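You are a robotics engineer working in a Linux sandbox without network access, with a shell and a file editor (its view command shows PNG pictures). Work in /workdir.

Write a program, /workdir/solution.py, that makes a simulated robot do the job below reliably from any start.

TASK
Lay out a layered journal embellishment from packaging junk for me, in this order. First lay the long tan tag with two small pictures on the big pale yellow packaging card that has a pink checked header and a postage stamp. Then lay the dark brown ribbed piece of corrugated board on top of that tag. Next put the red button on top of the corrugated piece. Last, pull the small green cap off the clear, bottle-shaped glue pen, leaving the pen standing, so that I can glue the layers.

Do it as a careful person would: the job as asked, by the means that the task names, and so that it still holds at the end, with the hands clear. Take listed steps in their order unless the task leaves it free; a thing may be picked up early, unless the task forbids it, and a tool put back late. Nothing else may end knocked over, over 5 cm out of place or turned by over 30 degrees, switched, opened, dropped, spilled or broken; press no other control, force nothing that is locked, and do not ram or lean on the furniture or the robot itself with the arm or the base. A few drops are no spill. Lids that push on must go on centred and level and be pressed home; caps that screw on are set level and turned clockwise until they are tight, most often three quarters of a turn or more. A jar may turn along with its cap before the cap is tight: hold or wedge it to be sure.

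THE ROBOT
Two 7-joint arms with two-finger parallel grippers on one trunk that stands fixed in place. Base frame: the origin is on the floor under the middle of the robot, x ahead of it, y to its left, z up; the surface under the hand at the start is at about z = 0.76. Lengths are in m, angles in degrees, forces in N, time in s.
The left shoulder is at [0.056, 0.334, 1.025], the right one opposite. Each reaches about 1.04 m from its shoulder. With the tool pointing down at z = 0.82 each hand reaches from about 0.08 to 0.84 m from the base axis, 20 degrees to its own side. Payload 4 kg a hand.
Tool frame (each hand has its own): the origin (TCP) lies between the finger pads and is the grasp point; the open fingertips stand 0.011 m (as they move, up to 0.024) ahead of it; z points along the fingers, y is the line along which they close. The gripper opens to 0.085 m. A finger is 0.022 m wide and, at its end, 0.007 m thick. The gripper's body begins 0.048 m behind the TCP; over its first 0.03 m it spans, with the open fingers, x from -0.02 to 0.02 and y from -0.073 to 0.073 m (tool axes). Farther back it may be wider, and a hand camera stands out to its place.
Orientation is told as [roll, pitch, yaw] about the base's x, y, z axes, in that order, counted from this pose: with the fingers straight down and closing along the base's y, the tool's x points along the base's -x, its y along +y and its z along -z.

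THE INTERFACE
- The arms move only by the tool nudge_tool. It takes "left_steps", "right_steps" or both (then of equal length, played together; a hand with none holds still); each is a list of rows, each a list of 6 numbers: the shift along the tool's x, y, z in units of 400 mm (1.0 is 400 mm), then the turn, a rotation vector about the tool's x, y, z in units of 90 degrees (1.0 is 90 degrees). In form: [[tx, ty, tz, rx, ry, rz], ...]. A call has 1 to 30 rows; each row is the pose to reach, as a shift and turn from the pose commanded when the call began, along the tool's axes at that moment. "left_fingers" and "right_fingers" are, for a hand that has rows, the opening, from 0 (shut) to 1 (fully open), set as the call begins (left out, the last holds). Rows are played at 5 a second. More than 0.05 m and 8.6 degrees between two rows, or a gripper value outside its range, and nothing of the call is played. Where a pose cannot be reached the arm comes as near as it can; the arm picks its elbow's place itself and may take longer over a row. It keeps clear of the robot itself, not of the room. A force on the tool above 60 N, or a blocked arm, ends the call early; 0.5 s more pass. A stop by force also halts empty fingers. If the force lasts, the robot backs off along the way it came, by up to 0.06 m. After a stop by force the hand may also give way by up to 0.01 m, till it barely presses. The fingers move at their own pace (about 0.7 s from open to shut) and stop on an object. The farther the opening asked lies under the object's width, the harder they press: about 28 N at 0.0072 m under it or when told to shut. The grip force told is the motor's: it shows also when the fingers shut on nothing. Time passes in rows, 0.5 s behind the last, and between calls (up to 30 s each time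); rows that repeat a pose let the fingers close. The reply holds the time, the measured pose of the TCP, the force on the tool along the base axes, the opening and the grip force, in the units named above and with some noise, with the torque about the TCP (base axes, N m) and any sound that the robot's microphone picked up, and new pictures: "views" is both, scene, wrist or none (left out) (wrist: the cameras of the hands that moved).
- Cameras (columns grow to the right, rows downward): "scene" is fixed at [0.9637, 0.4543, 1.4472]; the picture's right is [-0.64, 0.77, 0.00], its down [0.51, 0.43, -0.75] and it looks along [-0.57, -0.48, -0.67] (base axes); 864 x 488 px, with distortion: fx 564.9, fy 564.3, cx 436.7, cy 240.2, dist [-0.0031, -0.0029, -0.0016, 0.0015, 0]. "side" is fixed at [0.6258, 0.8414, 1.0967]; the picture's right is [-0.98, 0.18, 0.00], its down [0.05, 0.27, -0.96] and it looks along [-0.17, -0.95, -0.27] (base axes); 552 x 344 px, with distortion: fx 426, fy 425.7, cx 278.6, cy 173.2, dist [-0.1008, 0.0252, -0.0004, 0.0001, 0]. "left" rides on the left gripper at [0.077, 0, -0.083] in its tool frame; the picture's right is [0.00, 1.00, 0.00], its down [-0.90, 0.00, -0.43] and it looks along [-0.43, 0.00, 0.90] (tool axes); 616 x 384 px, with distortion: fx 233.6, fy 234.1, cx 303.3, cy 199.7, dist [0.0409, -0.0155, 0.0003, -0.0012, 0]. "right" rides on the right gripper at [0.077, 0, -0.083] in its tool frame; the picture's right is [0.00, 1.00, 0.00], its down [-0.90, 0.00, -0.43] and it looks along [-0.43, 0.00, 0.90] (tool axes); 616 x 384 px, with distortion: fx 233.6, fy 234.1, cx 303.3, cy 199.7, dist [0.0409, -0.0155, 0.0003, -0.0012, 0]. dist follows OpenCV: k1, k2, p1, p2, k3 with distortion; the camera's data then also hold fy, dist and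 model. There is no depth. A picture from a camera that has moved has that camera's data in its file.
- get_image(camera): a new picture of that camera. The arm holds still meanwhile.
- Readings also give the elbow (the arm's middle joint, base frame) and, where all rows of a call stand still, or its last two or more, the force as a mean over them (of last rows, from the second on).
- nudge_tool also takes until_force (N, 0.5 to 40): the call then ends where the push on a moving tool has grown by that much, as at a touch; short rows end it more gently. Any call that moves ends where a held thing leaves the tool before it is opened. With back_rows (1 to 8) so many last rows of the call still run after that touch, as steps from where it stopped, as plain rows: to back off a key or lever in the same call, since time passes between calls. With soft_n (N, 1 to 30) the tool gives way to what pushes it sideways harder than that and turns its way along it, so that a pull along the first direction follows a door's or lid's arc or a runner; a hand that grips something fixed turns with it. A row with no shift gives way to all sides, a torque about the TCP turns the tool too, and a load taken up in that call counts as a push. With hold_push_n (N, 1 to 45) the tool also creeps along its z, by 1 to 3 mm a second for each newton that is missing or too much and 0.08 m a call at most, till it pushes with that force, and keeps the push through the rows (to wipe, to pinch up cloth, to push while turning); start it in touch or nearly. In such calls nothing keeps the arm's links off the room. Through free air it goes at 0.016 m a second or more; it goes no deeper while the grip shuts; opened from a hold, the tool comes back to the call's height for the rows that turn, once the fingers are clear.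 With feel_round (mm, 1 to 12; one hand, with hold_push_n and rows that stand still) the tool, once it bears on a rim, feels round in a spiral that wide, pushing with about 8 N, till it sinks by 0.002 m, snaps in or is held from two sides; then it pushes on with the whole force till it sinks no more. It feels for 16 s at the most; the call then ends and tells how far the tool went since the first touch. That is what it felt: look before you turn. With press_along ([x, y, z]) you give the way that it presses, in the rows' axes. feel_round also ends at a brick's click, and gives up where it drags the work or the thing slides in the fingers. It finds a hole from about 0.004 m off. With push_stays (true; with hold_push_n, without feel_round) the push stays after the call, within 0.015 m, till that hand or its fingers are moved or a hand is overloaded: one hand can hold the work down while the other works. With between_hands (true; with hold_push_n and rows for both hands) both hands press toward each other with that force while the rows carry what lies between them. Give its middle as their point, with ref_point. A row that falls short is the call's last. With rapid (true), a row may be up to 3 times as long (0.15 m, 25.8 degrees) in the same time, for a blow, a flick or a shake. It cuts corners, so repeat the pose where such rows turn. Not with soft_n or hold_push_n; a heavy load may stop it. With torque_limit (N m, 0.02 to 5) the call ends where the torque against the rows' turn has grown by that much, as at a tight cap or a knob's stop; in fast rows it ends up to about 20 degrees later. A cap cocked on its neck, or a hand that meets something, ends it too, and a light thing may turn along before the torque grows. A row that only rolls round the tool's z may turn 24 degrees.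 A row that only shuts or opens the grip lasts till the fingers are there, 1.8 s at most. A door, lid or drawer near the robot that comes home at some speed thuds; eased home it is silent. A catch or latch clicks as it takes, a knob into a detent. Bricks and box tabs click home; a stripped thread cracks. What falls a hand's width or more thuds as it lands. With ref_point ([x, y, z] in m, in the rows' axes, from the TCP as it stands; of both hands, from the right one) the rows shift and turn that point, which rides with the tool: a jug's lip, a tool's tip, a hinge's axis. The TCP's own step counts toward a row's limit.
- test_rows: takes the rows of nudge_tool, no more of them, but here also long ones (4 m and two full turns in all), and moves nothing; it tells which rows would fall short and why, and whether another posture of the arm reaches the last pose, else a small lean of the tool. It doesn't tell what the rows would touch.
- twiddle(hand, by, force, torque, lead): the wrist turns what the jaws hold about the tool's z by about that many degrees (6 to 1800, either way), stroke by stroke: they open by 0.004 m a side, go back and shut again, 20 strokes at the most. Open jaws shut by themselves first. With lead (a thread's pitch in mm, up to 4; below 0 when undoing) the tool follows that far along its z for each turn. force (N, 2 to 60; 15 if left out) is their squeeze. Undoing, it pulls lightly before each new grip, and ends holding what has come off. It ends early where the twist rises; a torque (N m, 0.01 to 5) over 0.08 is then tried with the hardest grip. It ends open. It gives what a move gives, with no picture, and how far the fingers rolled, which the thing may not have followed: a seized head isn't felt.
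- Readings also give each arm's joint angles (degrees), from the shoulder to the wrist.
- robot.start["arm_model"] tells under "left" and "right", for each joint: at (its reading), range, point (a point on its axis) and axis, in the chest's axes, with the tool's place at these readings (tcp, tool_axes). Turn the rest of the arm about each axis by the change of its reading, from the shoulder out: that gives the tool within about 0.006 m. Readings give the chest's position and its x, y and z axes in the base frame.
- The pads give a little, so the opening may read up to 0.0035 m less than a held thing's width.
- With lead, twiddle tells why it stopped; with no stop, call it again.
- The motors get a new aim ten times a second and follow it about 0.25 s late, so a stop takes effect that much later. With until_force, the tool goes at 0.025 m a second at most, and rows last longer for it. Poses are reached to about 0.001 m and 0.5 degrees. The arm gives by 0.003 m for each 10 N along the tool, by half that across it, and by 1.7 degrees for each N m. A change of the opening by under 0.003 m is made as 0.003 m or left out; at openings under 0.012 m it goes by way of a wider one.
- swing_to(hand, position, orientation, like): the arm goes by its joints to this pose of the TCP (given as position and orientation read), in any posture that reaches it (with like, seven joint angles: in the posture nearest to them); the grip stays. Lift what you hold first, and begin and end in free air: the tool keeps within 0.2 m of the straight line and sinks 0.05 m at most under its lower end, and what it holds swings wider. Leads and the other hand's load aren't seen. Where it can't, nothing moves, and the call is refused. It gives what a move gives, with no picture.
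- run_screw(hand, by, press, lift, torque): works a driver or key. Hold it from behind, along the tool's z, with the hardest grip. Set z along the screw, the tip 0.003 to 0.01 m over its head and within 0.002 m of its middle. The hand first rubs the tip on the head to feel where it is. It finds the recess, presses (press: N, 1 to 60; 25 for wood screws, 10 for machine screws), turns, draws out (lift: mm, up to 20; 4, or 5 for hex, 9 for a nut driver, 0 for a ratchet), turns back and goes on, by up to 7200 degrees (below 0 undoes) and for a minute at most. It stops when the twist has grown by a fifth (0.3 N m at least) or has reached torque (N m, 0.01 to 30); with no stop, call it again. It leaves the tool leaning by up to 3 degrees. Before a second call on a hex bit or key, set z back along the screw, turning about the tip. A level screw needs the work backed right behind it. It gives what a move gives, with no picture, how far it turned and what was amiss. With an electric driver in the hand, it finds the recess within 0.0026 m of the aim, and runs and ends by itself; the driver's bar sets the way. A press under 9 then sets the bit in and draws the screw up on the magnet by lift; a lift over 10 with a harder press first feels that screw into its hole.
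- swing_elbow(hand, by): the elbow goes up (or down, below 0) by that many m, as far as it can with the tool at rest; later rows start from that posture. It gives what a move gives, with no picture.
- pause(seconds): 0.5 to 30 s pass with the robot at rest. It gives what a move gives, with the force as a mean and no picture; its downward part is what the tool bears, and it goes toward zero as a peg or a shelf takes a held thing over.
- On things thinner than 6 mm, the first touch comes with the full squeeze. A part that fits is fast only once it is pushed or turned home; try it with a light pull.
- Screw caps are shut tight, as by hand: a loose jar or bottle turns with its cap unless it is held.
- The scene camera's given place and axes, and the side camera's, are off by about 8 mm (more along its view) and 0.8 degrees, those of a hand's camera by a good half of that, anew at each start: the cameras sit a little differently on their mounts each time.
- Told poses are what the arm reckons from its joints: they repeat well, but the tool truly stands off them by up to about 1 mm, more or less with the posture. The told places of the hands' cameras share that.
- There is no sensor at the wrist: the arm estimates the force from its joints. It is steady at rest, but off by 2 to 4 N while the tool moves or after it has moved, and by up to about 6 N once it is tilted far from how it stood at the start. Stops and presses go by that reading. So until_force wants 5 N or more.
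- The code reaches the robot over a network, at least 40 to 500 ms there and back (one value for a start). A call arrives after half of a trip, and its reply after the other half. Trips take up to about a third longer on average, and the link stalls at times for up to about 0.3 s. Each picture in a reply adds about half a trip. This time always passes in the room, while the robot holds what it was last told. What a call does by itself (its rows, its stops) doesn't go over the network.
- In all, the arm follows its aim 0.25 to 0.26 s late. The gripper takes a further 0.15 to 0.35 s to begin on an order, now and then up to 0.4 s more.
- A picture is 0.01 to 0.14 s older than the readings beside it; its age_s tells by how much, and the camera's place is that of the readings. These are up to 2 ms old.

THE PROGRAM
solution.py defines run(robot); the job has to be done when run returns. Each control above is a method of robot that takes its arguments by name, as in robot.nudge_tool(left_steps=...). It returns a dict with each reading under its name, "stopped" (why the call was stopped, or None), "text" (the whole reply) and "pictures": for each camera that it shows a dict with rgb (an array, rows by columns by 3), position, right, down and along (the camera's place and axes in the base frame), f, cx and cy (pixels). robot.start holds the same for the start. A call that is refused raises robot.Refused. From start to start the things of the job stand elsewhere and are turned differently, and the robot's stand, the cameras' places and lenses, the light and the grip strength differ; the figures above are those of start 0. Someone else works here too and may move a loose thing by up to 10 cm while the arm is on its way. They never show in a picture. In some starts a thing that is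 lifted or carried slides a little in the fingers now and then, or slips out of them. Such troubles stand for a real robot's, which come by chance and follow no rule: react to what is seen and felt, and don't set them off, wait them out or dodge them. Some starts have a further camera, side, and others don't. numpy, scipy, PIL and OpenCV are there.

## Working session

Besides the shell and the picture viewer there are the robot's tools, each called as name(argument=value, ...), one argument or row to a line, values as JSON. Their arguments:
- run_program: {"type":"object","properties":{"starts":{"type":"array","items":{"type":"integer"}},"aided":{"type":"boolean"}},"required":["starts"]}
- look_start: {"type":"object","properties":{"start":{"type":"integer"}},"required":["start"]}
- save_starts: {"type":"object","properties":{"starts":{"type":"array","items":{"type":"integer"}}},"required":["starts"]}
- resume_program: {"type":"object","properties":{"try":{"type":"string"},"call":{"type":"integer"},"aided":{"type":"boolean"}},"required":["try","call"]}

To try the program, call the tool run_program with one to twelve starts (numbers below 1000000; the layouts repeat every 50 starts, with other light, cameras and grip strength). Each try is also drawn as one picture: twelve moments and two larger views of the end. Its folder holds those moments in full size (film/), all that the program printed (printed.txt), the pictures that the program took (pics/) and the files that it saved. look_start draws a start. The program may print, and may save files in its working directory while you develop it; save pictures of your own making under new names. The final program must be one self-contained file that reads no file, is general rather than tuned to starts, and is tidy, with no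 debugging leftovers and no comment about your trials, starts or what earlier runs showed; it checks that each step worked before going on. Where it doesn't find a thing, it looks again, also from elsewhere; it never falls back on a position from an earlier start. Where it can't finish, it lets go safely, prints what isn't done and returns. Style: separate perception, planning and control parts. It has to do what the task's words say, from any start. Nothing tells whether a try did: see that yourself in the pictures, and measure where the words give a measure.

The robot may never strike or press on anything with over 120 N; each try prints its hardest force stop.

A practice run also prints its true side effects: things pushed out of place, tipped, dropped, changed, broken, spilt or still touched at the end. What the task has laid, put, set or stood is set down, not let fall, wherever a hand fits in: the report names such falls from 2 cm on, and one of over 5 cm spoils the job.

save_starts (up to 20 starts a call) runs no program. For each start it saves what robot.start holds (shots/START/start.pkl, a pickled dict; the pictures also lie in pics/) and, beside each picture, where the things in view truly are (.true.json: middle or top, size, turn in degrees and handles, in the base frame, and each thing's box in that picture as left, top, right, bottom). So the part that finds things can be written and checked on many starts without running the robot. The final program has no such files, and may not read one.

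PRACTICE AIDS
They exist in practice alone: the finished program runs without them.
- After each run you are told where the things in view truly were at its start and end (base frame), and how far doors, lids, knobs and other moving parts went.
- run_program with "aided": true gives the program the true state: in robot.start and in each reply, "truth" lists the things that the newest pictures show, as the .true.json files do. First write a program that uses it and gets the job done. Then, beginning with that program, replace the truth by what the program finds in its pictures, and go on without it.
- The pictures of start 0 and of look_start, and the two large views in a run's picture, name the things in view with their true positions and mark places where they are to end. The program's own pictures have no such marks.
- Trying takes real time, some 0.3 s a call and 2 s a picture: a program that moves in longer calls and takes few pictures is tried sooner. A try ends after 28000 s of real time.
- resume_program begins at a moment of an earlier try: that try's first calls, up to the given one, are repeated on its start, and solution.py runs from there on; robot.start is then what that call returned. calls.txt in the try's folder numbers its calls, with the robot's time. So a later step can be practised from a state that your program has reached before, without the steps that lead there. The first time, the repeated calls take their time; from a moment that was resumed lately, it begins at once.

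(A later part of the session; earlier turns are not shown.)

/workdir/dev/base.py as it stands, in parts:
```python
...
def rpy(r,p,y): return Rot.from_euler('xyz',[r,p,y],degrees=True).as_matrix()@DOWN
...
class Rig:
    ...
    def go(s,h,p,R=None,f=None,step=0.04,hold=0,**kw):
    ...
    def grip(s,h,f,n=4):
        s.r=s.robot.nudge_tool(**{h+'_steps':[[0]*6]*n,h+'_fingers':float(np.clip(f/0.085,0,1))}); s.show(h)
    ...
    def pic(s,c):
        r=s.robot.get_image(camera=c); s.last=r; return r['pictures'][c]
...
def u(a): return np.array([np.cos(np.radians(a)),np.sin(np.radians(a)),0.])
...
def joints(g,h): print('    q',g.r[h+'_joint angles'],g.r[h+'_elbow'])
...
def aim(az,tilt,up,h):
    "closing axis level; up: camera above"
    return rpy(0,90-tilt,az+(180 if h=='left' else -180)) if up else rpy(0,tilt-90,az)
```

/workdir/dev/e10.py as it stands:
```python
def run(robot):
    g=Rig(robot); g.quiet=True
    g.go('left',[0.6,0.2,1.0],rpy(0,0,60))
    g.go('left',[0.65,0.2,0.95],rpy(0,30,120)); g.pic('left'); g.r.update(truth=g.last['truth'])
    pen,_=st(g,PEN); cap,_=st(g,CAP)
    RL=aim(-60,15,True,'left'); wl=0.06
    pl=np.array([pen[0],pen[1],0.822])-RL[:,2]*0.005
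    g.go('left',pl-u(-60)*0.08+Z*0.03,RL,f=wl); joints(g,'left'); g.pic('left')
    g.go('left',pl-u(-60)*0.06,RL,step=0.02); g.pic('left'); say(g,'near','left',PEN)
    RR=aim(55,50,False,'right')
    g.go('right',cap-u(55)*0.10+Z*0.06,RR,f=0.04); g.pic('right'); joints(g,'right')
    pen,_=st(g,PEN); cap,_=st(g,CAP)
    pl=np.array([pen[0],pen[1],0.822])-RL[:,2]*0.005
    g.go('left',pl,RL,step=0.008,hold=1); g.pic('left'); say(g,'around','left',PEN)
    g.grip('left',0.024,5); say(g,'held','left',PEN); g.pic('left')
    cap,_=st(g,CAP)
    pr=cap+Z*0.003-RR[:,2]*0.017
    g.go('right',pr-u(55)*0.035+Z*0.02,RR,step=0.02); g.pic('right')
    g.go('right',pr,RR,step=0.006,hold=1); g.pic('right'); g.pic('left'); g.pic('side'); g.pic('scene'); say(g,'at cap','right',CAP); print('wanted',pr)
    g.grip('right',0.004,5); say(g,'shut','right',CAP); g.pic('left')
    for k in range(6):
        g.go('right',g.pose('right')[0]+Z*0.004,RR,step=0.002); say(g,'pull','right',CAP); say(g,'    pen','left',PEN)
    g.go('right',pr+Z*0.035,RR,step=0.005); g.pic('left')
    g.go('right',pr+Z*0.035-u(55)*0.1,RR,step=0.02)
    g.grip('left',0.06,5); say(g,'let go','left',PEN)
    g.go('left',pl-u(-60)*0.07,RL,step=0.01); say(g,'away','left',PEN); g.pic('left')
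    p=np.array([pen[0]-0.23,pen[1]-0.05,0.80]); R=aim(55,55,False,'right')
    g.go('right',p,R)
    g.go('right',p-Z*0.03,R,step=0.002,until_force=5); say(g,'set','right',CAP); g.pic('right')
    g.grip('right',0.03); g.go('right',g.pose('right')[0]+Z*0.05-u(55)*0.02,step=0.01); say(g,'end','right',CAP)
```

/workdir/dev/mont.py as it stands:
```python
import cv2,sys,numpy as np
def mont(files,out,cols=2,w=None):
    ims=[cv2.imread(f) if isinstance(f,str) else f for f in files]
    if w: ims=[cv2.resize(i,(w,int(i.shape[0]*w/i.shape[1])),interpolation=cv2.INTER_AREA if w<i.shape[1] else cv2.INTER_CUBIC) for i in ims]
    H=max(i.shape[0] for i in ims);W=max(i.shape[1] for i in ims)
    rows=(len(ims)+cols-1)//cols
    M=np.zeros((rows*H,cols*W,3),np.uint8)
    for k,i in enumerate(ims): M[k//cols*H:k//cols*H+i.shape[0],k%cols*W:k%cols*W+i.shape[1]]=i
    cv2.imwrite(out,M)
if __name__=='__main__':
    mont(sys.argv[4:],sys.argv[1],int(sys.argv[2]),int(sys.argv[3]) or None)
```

```bash
cd /workdir; R=$(ls -d runs/* | tail -1); head -7 $R/printed.txt;  python3 dev/mont.py /tmp/a.png 3 616 $(ls $R/pics/*.png | grep -v 000_ | tail -n +3 | head -12)
```

```text
    q [-28.9, 84.7, -60.0, 71.8, -39.5, 24.0, 121.8] [0.4222, 0.5402, 1.069]
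near      ([0.836, 0.032, 0.818], -116.0, 1, [0.761, 0.875]) | tcp [0.8038, 0.0876, 0.822] F [-0.3, 2.1, -1.0] w 0.0605 0.1 
    q [-14.6, 82.7, -107.4, 66.7, 90.8, 72.9, 175.5] [0.46, -0.4481, 1.0842]
around    ([0.836, 0.032, 0.818], -116.0, 1, [0.761, 0.875]) | tcp [0.8332, 0.0364, 0.8229] F [-0.1, 2.1, -1.0] w 0.0605 0.0 
held      ([0.837, 0.032, 0.818], -116.0, 1, [0.761, 0.875]) | tcp [0.8333, 0.0364, 0.8234] F [0.0, 2.0, -1.1] w 0.0335 35.7 
at cap    ([0.837, 0.031, 0.871], -116.0, 1, [0.862, 0.881]) | tcp [0.7502, -0.0654, 0.9397] F [0.9, -0.8, 0.3] w 0.0397 0.0 
wanted [0.8307 0.022  0.887 ]
```

View /tmp/a.png

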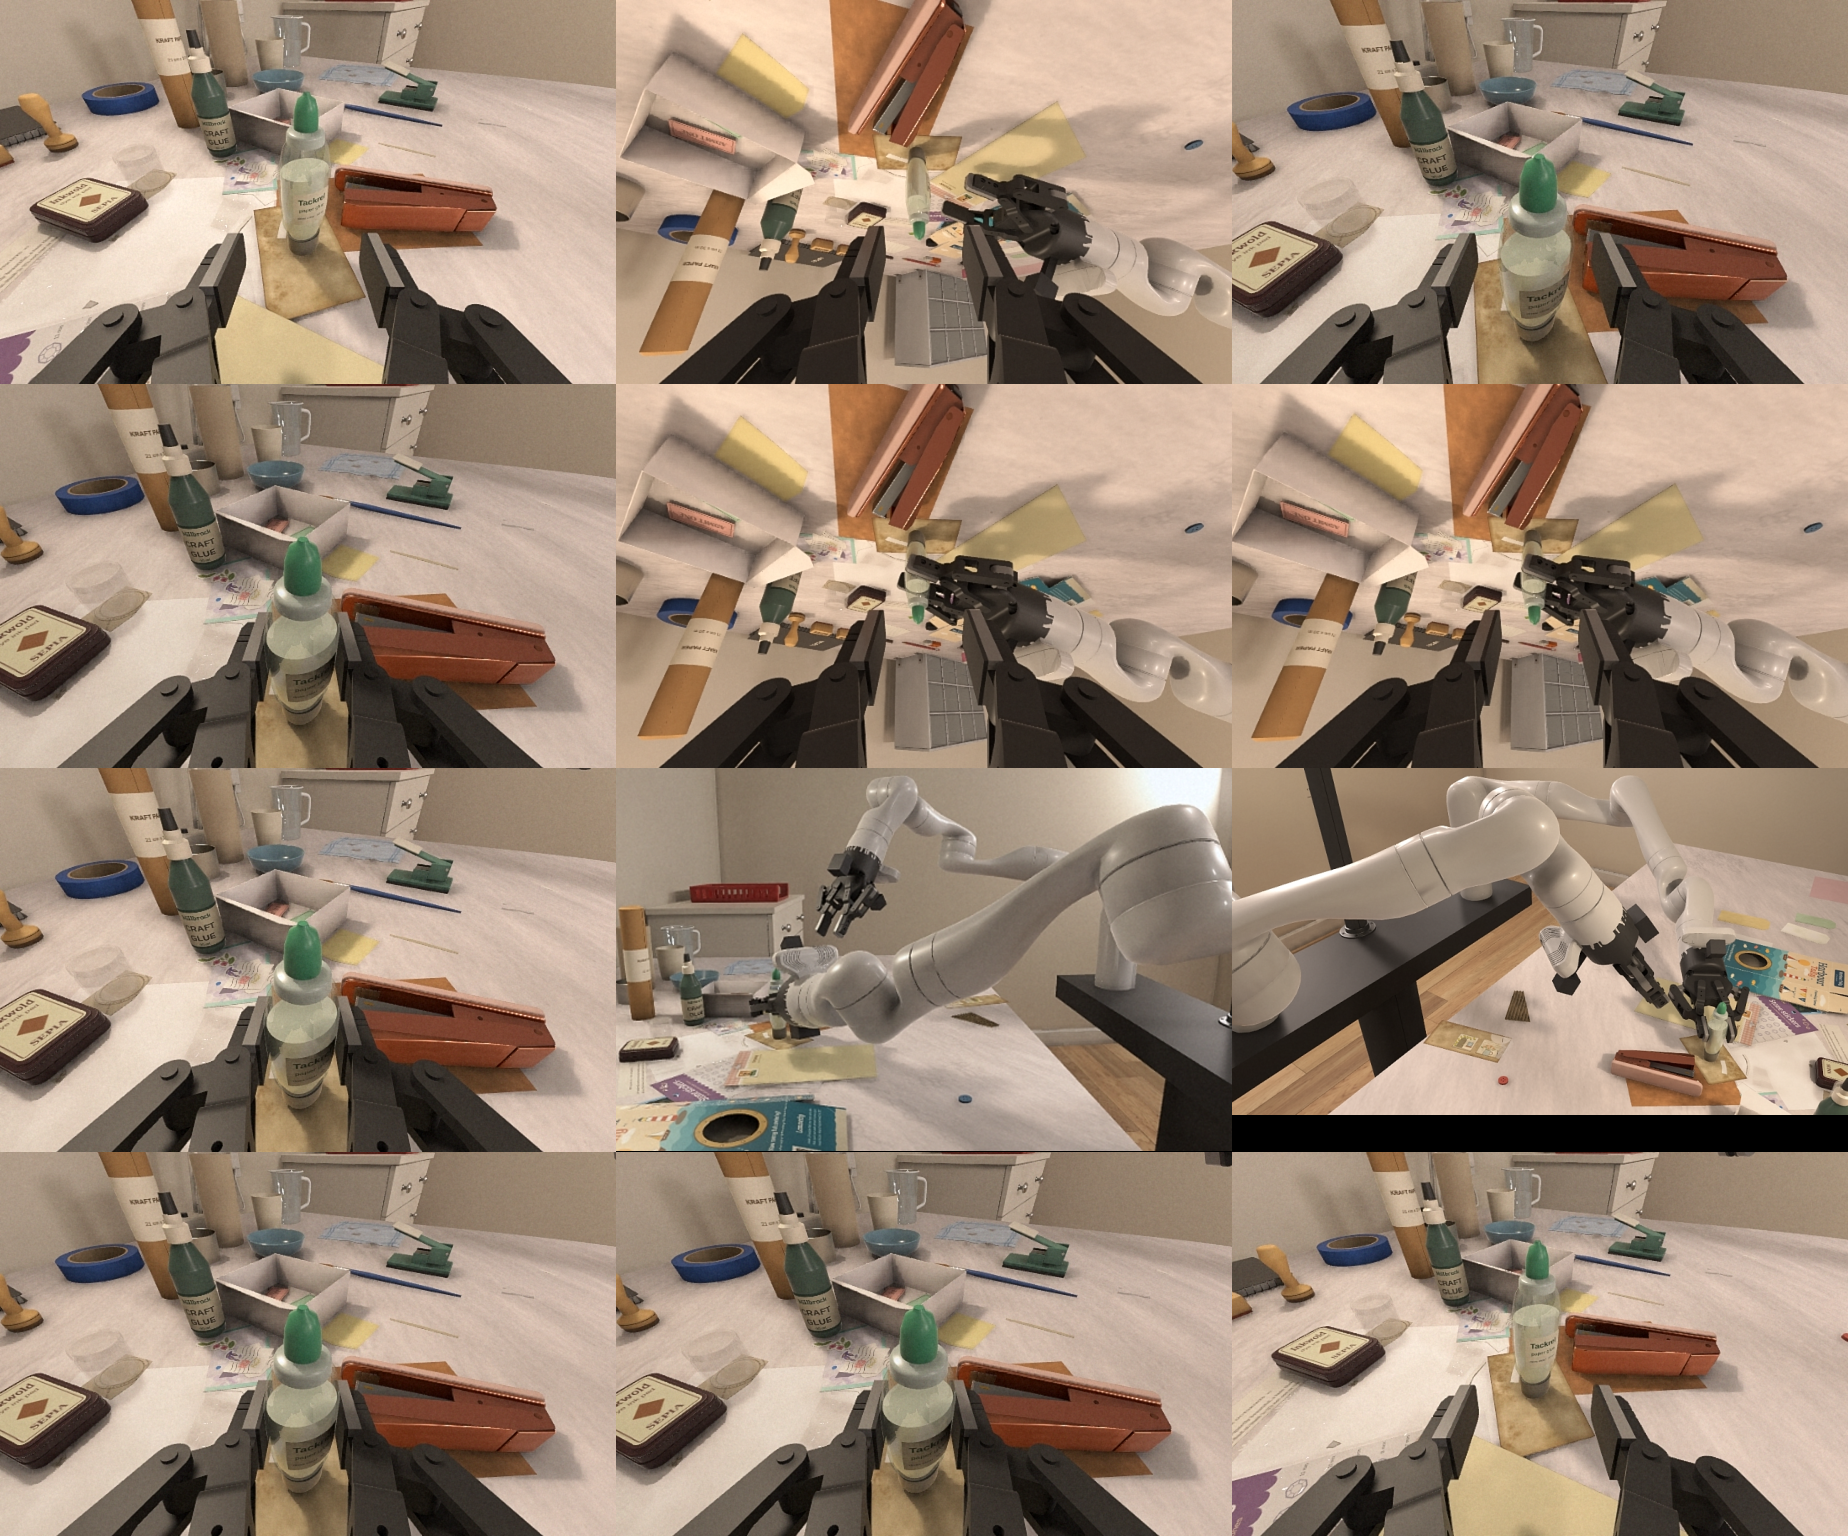

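```bash
cd /workdir; python3 - <<'E'
s=open('dev/e10.py').read()
s=s.replace("RR=aim(55,50,False,'right')","RR=aim(55,45,True,'right'); g.go('right',[0.6,-0.15,1.0],rpy(0,10,-100))")
s=s.replace("R=aim(55,55,False,'right')","R=RR").replace("g.grip('left',0.024,5)","g.grip('left',0.027,5)")
s=s.replace("g.go('left',pl-u(-60)*0.08+Z*0.03,RL,f=wl); joints(g,'left'); g.pic('left')","g.go('left',pl-u(-60)*0.08+Z*0.03,RL,f=wl)")
open('dev/e10.py','w').write(s)
E
cat dev/base.py dev/e10.py > solution.py
```

```text
(no output)
```

run_program(
  starts=[4],
  aided=true,
)

```text
start 4: the program ran to its end; ended at 54 s after 39 calls; force stops 0; side effects: none; picture: runs/013_start4/film.png
truly, at the start (base frame, m): finished kraft tag middle [0.474, -0.16, 0.761], turned 14.0 degrees; cream hang card with a checked header middle [0.777, 0.145, 0.762], turned -85.0 degrees; piece of inked corrugated board middle [0.483, -0.04, 0.761], turned 47.0 degrees; red button middle [0.579, -0.198, 0.761], turned -8.0 degrees; glue pen middle [0.836, 0.032, 0.818], turned -116.0 degrees; strip of white gauze middle [0.695, -0.28, 0.761], its own corners [[0.673, -0.21, 0.761], [0.681, -0.355, 0.76], [0.717, -0.353, 0.76], [0.707, -0.207, 0.762]], 96% lying open; blue button middle [0.565, 0.27, 0.761], turned -90.0 degrees; short white slip of paper middle [0.65, -0.45, 0.76], its own corners [[0.641, -0.439, 0.76], [0.657, -0.461, 0.76], [0.662, -0.458, 0.76], [0.662, -0.458, 0.76]], 100% lying open; strip of peeled liner middle [0.8, -0.18, 0.76], turned -90.0 degrees; rose-gold stapler middle [0.779, -0.061, 0.774], turned 13.0 degrees; staple magazine middle [0.777, -0.05, 0.774], turned to -0.0 degrees (shut 0.0, open 4.0); stapler arm middle [0.78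, -0.028, 0.774], turned to -0.0 degrees (shut 0.0, open 7.0); punch lever middle [0.855, -0.37, 0.81], turned to -0.0 degrees (shut 0.0, open 22.0); cap of the glue pen middle [0.835, 0.031, 0.871], turned -116.0 degrees; brown kraft card middle [0.81, -0.039, 0.76], turned -56.0 degrees
truly, at the end (base frame, m): finished kraft tag middle [0.474, -0.16, 0.761], turned 14.0 degrees; cream hang card with a checked header middle [0.778, 0.145, 0.762], turned -85.0 degrees; piece of inked corrugated board middle [0.483, -0.04, 0.761], turned 47.0 degrees; red button middle [0.579, -0.198, 0.761], turned -8.0 degrees; glue pen middle [0.837, 0.033, 0.817], turned -115.0 degrees; cap of the glue pen middle [0.614, -0.008, 0.769], turned -108.0 degrees; plain white card middle [0.803, 0.157, 0.76], turned -97.0 degrees; aged tan card middle [0.839, 0.035, 0.76], turned -135.0 degrees; windmill postage stamp middle [0.853, 0.177, 0.762], turned -86.0 degrees; strip of tape backing middle [0.862, 0.023, 0.761], its own corners [[0.853, 0.034, 0.762], [0.863, 0.008, 0.762], [0.871, 0.01, 0.762], [0.859, 0.038, 0.762]], 100% lying open; thin torn strip middle [0.892, 0.051, 0.76], its own corners [[0.879, 0.07, 0.76], [0.896, 0.027, 0.76], [0.899, 0.027, 0.76], [0.897, 0.053, 0.76]], 100% lying open; plum-headed sticker card sealed in its sleeve middle [0.874, 0.177, 0.761], turned -132.0 degrees; stapler arm middle [0.78, -0.028, 0.774], turned to -0.0 degrees (shut 0.0, open 7.0); scrap of clear film middle [0.917, 0.035, 0.761], its own corners [[0.901, 0.053, 0.761], [0.91, 0.013, 0.761], [0.939, 0.02, 0.761], [0.92, 0.056, 0.761]], 100% lying open; brown kraft card middle [0.81, -0.039, 0.76], turned -56.0 degrees; grey snippet middle [0.933, 0.145, 0.76], turned -75.0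 degrees
truly, parts that move: staple magazine turns from 0 (shut) to 4 (open) degrees: -0 at the start, -0 to -0 on the way, -0 at the end; stapler arm turns from 0 (shut) to 7 (open) degrees: -0 at the start, -0 to -0 on the way, -0 at the end; punch lever turns from 0 (shut) to 22 (open) degrees: -0 at the start, -0 to -0 on the way, -0 at the end; blue side tab of the game carton turns from -5 (shut) to 150 (open) degrees: -0 at the start, -0 to -0 on the way, -0 at the end; barcode flap of the game carton turns from -5 (shut) to 150 (open) degrees: -0 at the start, -0 to -0 on the way, -0 at the end
 1.6, -1.3] w 0.0605 0.1 
held      ([0.836, 0.032, 0.818], -116.0, 1, [0.761, 0.875]) | tcp [0.8331, 0.0357, 0.8234] F [0.6, 1.5, -1.3] w 0.0335 20.3 
at cap    ([0.836, 0.031, 0.871], -116.0, 1, [0.862, 0.881]) | tcp [0.8284, 0.022, 0.8862] F [1.1, -1.1, 1.0] w 0.0397 0.0 
wanted [0.8291 0.0212 0.886 ]
shut      ([0.836, 0.031, 0.871], -113.0, 1, [0.862, 0.881]) | tcp [0.8284, 0.0218, 0.8865] F [1.1, -1.4, 0.7] w 0.0121 29.7 
pull      ([0.836, 0.031, 0.873], -113.0, 1, [0.864, 0.883]) | tcp [0.8288, 0.0222, 0.8887] F [1.5, -1.2, -2.5] w 0.0121 28.8 
    pen   ([0.837, 0.032, 0.82], -116.0, 1, [0.763, 0.878]) | tcp [0.8337, 0.0361, 0.8256] F [-0.1, 1.1, 0.5] w 0.0335 19.6 
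pull      ([0.836, 0.031, 0.876], -112.0, 1, [0.867, 0.885]) | tcp [0.8286, 0.0221, 0.8916] F [1.7, -0.6, -6.1] w 0.0121 28.8 
    pen   ([0.837, 0.032, 0.823], -116.0, 1, [0.766, 0.88]) | tcp [0.834, 0.0358, 0.8287] F [0.3, 0.4, 3.4] w 0.0335 20.1 
pull      ([0.836, 0.031, 0.883], -111.0, 1, [0.873, 0.892]) | tcp [0.8289, 0.0216, 0.8983] F [2.9, 0.5, 0.5] w 0.0115 29.2 
    pen   ([0.836, 0.032, 0.818], -115.0, 1, [0.761, 0.876]) | tcp [0.8334, 0.0358, 0.8236] F [0.6, 2.1, -1.3] w 0.0335 20.1 
pull      ([0.836, 0.031, 0.887], -112.0, 1, [0.877, 0.896]) | tcp [0.8284, 0.0222, 0.9022] F [1.5, -0.4, 0.2] w 0.0115 29.2 
    pen   ([0.836, 0.032, 0.818], -115.0, 1, [0.761, 0.876]) | tcp [0.8334, 0.0358, 0.8237] F [0.6, 2.1, -1.3] w 0.0335 19.9 
pull      ([0.836, 0.031, 0.891], -112.0, 1, [0.881, 0.9]) | tcp [0.8287, 0.022, 0.9064] F [1.0, -0.9, -0.3] w 0.0121 0.1 
    pen   ([0.836, 0.032, 0.818], -115.0, 1, [0.761, 0.876]) | tcp [0.8334, 0.0358, 0.8237] F [0.6, 2.1, -1.3] w 0.0335 19.9 
pull      ([0.836, 0.032, 0.894], -107.0, 2, [0.885, 0.904]) | tcp [0.8285, 0.0216, 0.9099] F [1.4, -0.3, -0.1] w 0.0115 24.7 
    pen   ([0.836, 0.032, 0.818], -115.0, 1, [0.761, 0.876]) | tcp [0.8334, 0.0358, 0.8237] F [0.7, 2.1, -1.2] w 0.0335 19.6 
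let go    ([0.837, 0.033, 0.817], -115.0, 0, [0.761, 0.874]) | tcp [0.8334, 0.0357, 0.8237] F [0.5, 1.7, -0.8] w 0.0601 0.0 
away      ([0.837, 0.033, 0.817], -115.0, 0, [0.761, 0.874]) | tcp [0.7983, 0.0969, 0.8233] F [1.5, 0.4, -1.2] w 0.0601 0.1 
set       ([0.613, -0.008, 0.77], -108.0, 2, [0.76, 0.779]) | tcp [0.6059, -0.0182, 0.7854] F [1.1, -0.7, 2.4] w 0.0115 24.5 stopped in row 10 (right hand): the force on the tool change
end       ([0.614, -0.008, 0.769], -108.0, 0, [0.76, 0.779]) | tcp [0.5943, -0.0347, 0.835] F [1.1, 1.1, -0.1] w 0.0295 0.0
```

```bash
cd /workdir; R=$(ls -d runs/* | tail -1); head -7 $R/printed.txt;  python3 dev/mont.py /tmp/a.png 3 616 $(ls $R/pics/*.png | grep -v 000_ | tail -n +6 | head -12)
```

```text
near      ([0.836, 0.032, 0.818], -116.0, 1, [0.761, 0.875]) | tcp [0.8033, 0.0866, 0.8231] F [-0.2, 1.0, -0.6] w 0.0605 0.1 
    q [-8.1, 56.3, -39.3, 66.3, -0.2, 31.1, 48.3] [0.403, -0.3851, 1.2621]
around    ([0.836, 0.032, 0.818], -116.0, 1, [0.761, 0.875]) | tcp [0.8333, 0.0356, 0.8235] F [0.5, 1.6, -1.3] w 0.0605 0.1 
held      ([0.836, 0.032, 0.818], -116.0, 1, [0.761, 0.875]) | tcp [0.8331, 0.0357, 0.8234] F [0.6, 1.5, -1.3] w 0.0335 20.3 
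at cap    ([0.836, 0.031, 0.871], -116.0, 1, [0.862, 0.881]) | tcp [0.8284, 0.022, 0.8862] F [1.1, -1.1, 1.0] w 0.0397 0.0 
wanted [0.8291 0.0212 0.886 ]
shut      ([0.836, 0.031, 0.871], -113.0, 1, [0.862, 0.881]) | tcp [0.8284, 0.0218, 0.8865] F [1.1, -1.4, 0.7] w 0.0121 29.7 
```

View /tmp/a.png

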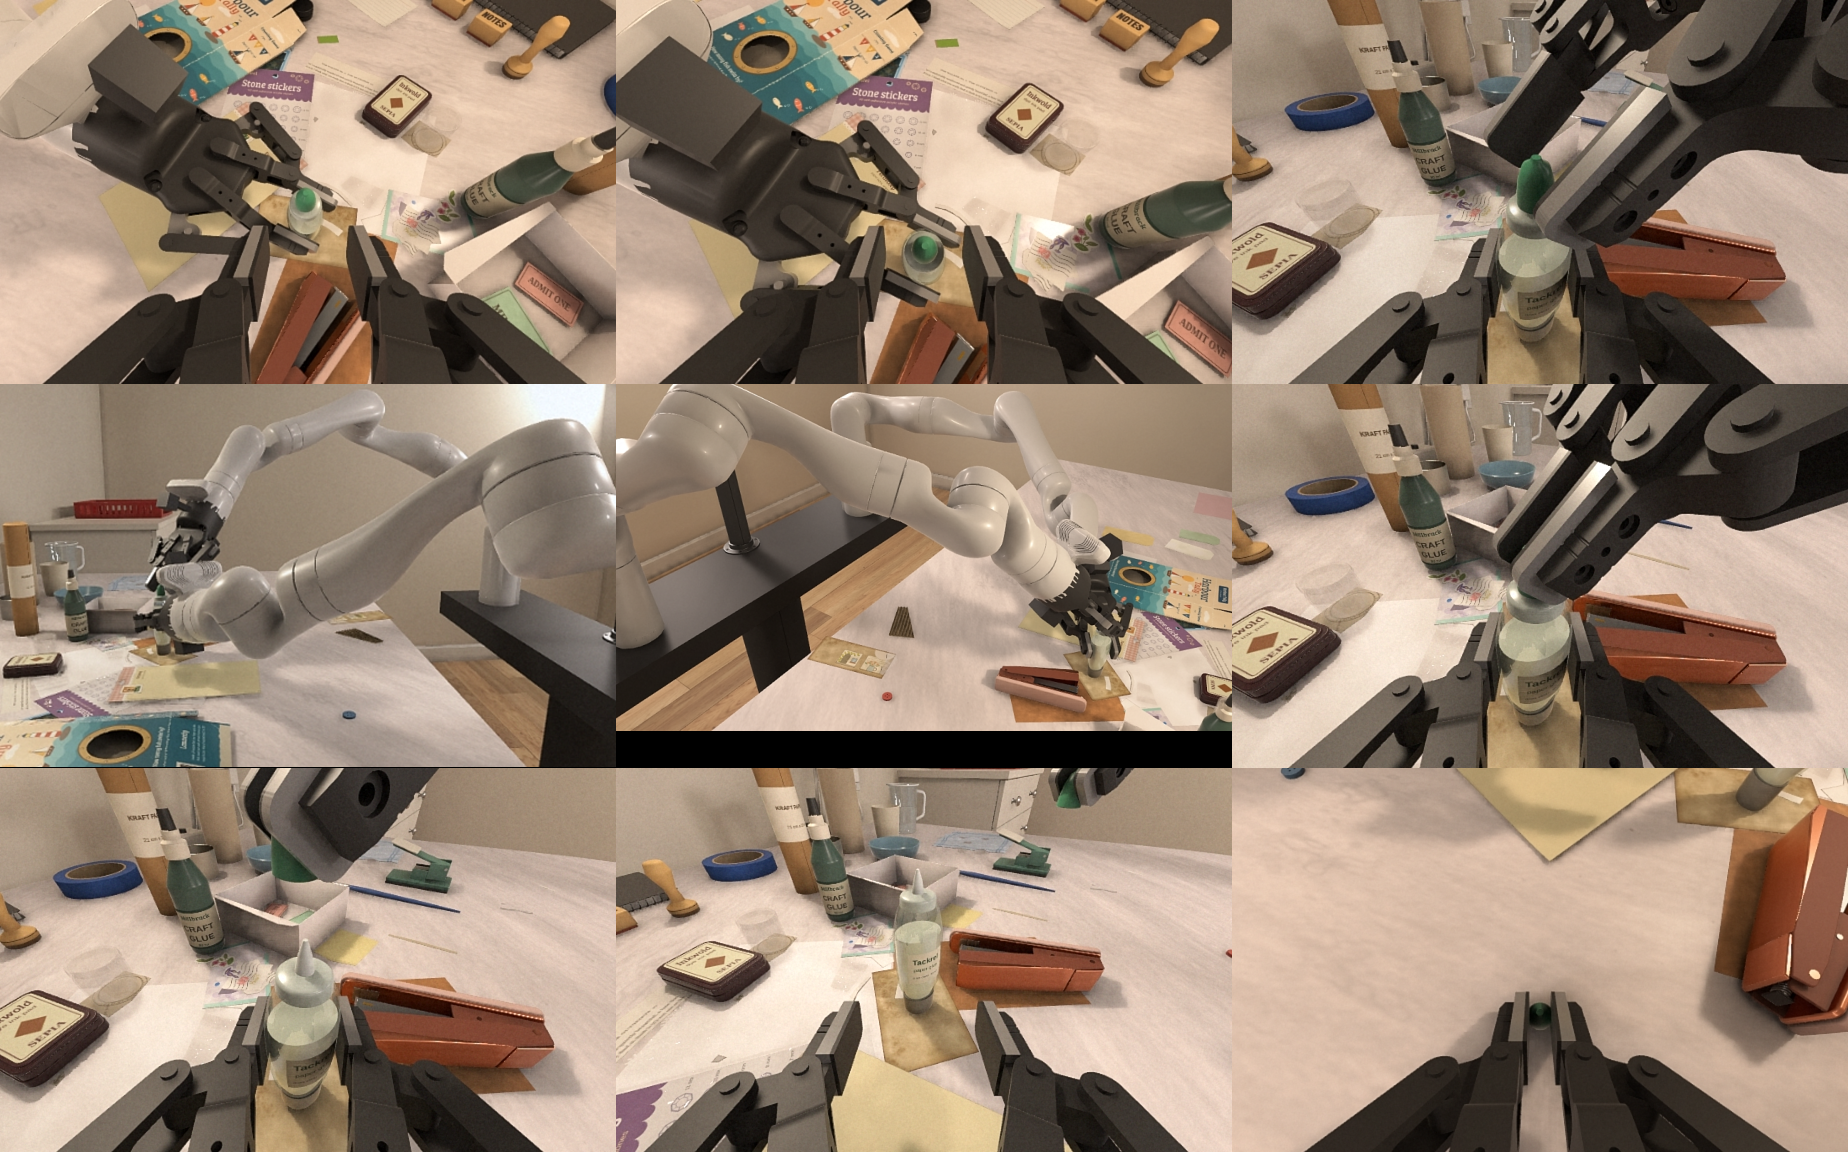

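```bash
cd /workdir; ls; ls dev; cat dev/base.py; cat dev/push.py; cat dev/cam.py
```

```text
dev
pics
runs
shots
solution.py
start0
base.py
cam.py
e1.py
e10.py
e2.py
e3.py
e4.py
e5.py
e6.py
e7.py
e8.py
e9.py
kin.py
mont.py
push.py
import numpy as np, cv2, pickle, time
from scipy.spatial.transform import Rotation as Rot
np.set_printoptions(precision=4,suppress=True,linewidth=160)
DOWN=np.diag([-1.,1.,-1.])
def rpy(r,p,y): return Rot.from_euler('xyz',[r,p,y],degrees=True).as_matrix()@DOWN
def to_rpy(R): return Rot.from_matrix(R@DOWN).as_euler('xyz',degrees=True)
def rot(axis,deg): a=np.asarray(axis,float); return Rot.from_rotvec(a/np.linalg.norm(a)*np.radians(deg)).as_matrix()
class Rig:
    def __init__(s,robot): s.robot=robot; s.r=robot.start; s.n=0
    def pose(s,h): return np.array(s.r[h+'_position']),rpy(*s.r[h+'_orientation'])
    def rows(s,h,p,R,step=0.04,turn=7.5):
        p0,R0=s.pose(h); d=R0.T@(np.asarray(p)-p0); w=Rot.from_matrix(R0.T@R).as_rotvec(degrees=True)
        n=int(max(1,np.ceil(np.linalg.norm(d)/step),np.ceil(np.linalg.norm(w)/turn)))
        return [list(np.r_[d*k/n/0.4,w*k/n/90]) for k in range(1,n+1)]
    def go(s,h,p,R=None,f=None,step=0.04,hold=0,**kw):
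        if R is None: R=s.pose(h)[1]
        while True:
            rows=s.rows(h,p,R,step); rows+=[rows[-1]]*hold
            a={h+'_steps':rows[:30]}
            if f is not None: a[h+'_fingers']=float(np.clip(f/0.085,0,1))
            s.r=s.robot.nudge_tool(**a,**kw)
            if len(rows)<=30 or s.r['stopped']: break
        s.show(h); return s.r
    def grip(s,h,f,n=4):
        s.r=s.robot.nudge_tool(**{h+'_steps':[[0]*6]*n,h+'_fingers':float(np.clip(f/0.085,0,1))}); s.show(h)
    quiet=False
    def show(s,h):
        if s.quiet: return
        r=s.r; print('t%.1f'%r['time_s'],h,r[h+'_position'],r[h+'_orientation'],'F',r[h+'_wrist_force'],'w',r[h+'_grip_width'],r[h+'_gripper_force'],(r['stopped'] or '')[:50])
    def pic(s,c):
        r=s.robot.get_image(camera=c); s.last=r; return r['pictures'][c]
def thing(r,name):
    t=r['truth']
    if isinstance(t,dict) and 'things' in t: t=t['things']
    for x in t:
        if x['name']==name: return x
TAG,CARD,RIB,BUT,PEN,CAP='finished kraft tag','cream hang card with a checked header','piece of inked corrugated board','red button','glue pen','cap of the glue pen'
def ext(w): return float(np.interp(w,[0,0.0115,0.0205,0.0355,0.0505,0.0655,0.0752,0.0853],[0.0240,0.0243,0.0240,0.0229,0.0209,0.0175,0.0146,0.0108]))
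def tell(g,*names):
    t=g.last['truth']
    for n in names:
        for x in t:
            if x['name']==n: print('   ',{k:v for k,v in x.items() if k not in('box',)})
def brief(g,h,name):
    g.pic(h); x=thing(g.last,name); print('    ',name[:12],x and (x['centre'],x['yaw'],x['tilt'],x['foot_top_z'],[k for k in x if k not in('name','centre','size','yaw','tilt','foot_top_z')])); return x
def side(az,tilt,cam):
    z=np.array([np.cos(np.radians(az))*np.cos(np.radians(tilt)),np.sin(np.radians(az))*np.cos(np.radians(tilt)),-np.sin(np.radians(tilt))])
    x=cam*np.array([-np.sin(np.radians(az)),np.cos(np.radians(az)),0]); return np.c_[x,np.cross(z,x),z]
def u(a): return np.array([np.cos(np.radians(a)),np.sin(np.radians(a)),0.])
Z=np.array([0,0,1.])
def joints(g,h): print('    q',g.r[h+'_joint angles'],g.r[h+'_elbow'])
def st(g,name=TAG):
    x=thing(g.r,name); return np.array(x['centre']),x['yaw']
def say(g,label,h,name=TAG):
    x=thing(g.r,name); r=g.r
    print('%-9s'%label,x and (x['centre'],x['yaw'],x['tilt'],x['foot_top_z']),'| tcp',r[h+'_position'],'F',r[h+'_wrist_force'],'w',r[h+'_grip_width'],r[h+'_gripper_force'],(r['stopped'] or '')[:60])
def path(g,h,poses,**kw):
    while poses:
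        p0,R0=g.pose(h); part,poses=poses[:30],poses[30:]
        rows=[list(np.r_[R0.T@(p-p0)/0.4,Rot.from_matrix(R0.T@R).as_rotvec(degrees=True)/90]) for p,R in part]
        g.r=g.robot.nudge_tool(**{h+'_steps':rows},**kw)
        if g.r['stopped']: break
def aim(az,tilt,up,h):
    "closing axis level; up: camera above"
    return rpy(0,90-tilt,az+(180 if h=='left' else -180)) if up else rpy(0,tilt-90,az)
def touch(g,h,p,R):
    for k in range(4):
        g.go(h,p-Z*0.004,R,step=0.002,until_force=5)
        if g.pose(h)[0][2]<p[2]+0.004: return
def stroke(g,h,heading,moves,half=0.0325,w=0.07):
    for k in range(3):
        c,a=st(g); c[2]=0.76
        hd=min((a+90*k for k in range(-4,5)),key=lambda v:abs(v-heading))
        yaw=(hd+90)%180-90; R=rpy(0,0,yaw)
        p=c-u(hd)*(half+0.017)+Z*ext(w)
        g.go(h,p+Z*0.025,R,f=w,hold=2)
        if np.linalg.norm(st(g)[0][:2]-c[:2])<0.002: break
    touch(g,h,p,R)
    z=g.pose(h)[0][2]-0.001; poses=[]
    def add(): 
        q=c-u(hd)*(half+0.011); q[2]=z; poses.append((q,rpy(0,0,yaw)))
    add()
    for n,slant,turn in moves:
        for k in range(n):
            c=c+0.008*u(hd+slant+turn/2); hd+=turn; yaw+=turn; add()
    path(g,h,poses); print('want',c,hd%180-90); say(g,'pushed',h)
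    g.go(h,g.pose(h)[0]-u(hd)*0.003+Z*0.03)
import numpy as np, cv2
def K(p): return np.array([[p['f'],0,p['cx']],[0,p.get('fy',p['f']),p['cy']],[0,0,1.]])
def axes(p): return np.array([p['right'],p['down'],p['along']],float)
def project(p,X):
    X=np.asarray(X,float); c=(X-np.asarray(p['position']))@axes(p).T
    x,y=c[...,0]/c[...,2],c[...,1]/c[...,2]; k1,k2,p1,p2,k3=p['dist']; r2=x*x+y*y; f=1+k1*r2+k2*r2*r2+k3*r2**3
    return np.stack([p['f']*(x*f+2*p1*x*y+p2*(r2+2*x*x))+p['cx'],p['fy']*(y*f+p1*(r2+2*y*y)+2*p2*x*y)+p['cy']],-1)
def ray(p,uv):
    n=cv2.undistortPoints(np.asarray(uv,float).reshape(-1,1,2),K(p),np.asarray(p['dist'],float)).reshape(-1,2)
    return np.c_[n,np.ones(len(n))]@axes(p)
def onplane(p,uv,z):
    d=ray(p,uv); o=np.asarray(p['position']); return o+d*((z-o[2])/d[:,2])[:,None]
def tri(obs):
    A=np.zeros((3,3));b=np.zeros(3)
    for p,uv in obs:
        d=ray(p,[uv])[0]; d/=np.linalg.norm(d); M=np.eye(3)-np.outer(d,d); A+=M; b+=M@np.asarray(p['position'])
    return np.linalg.solve(A,b)
def load(f):
    import json
    p=json.load(open(f.replace('.png','.json'))); p['rgb']=cv2.imread(f)[:,:,::-1].copy(); return p
```

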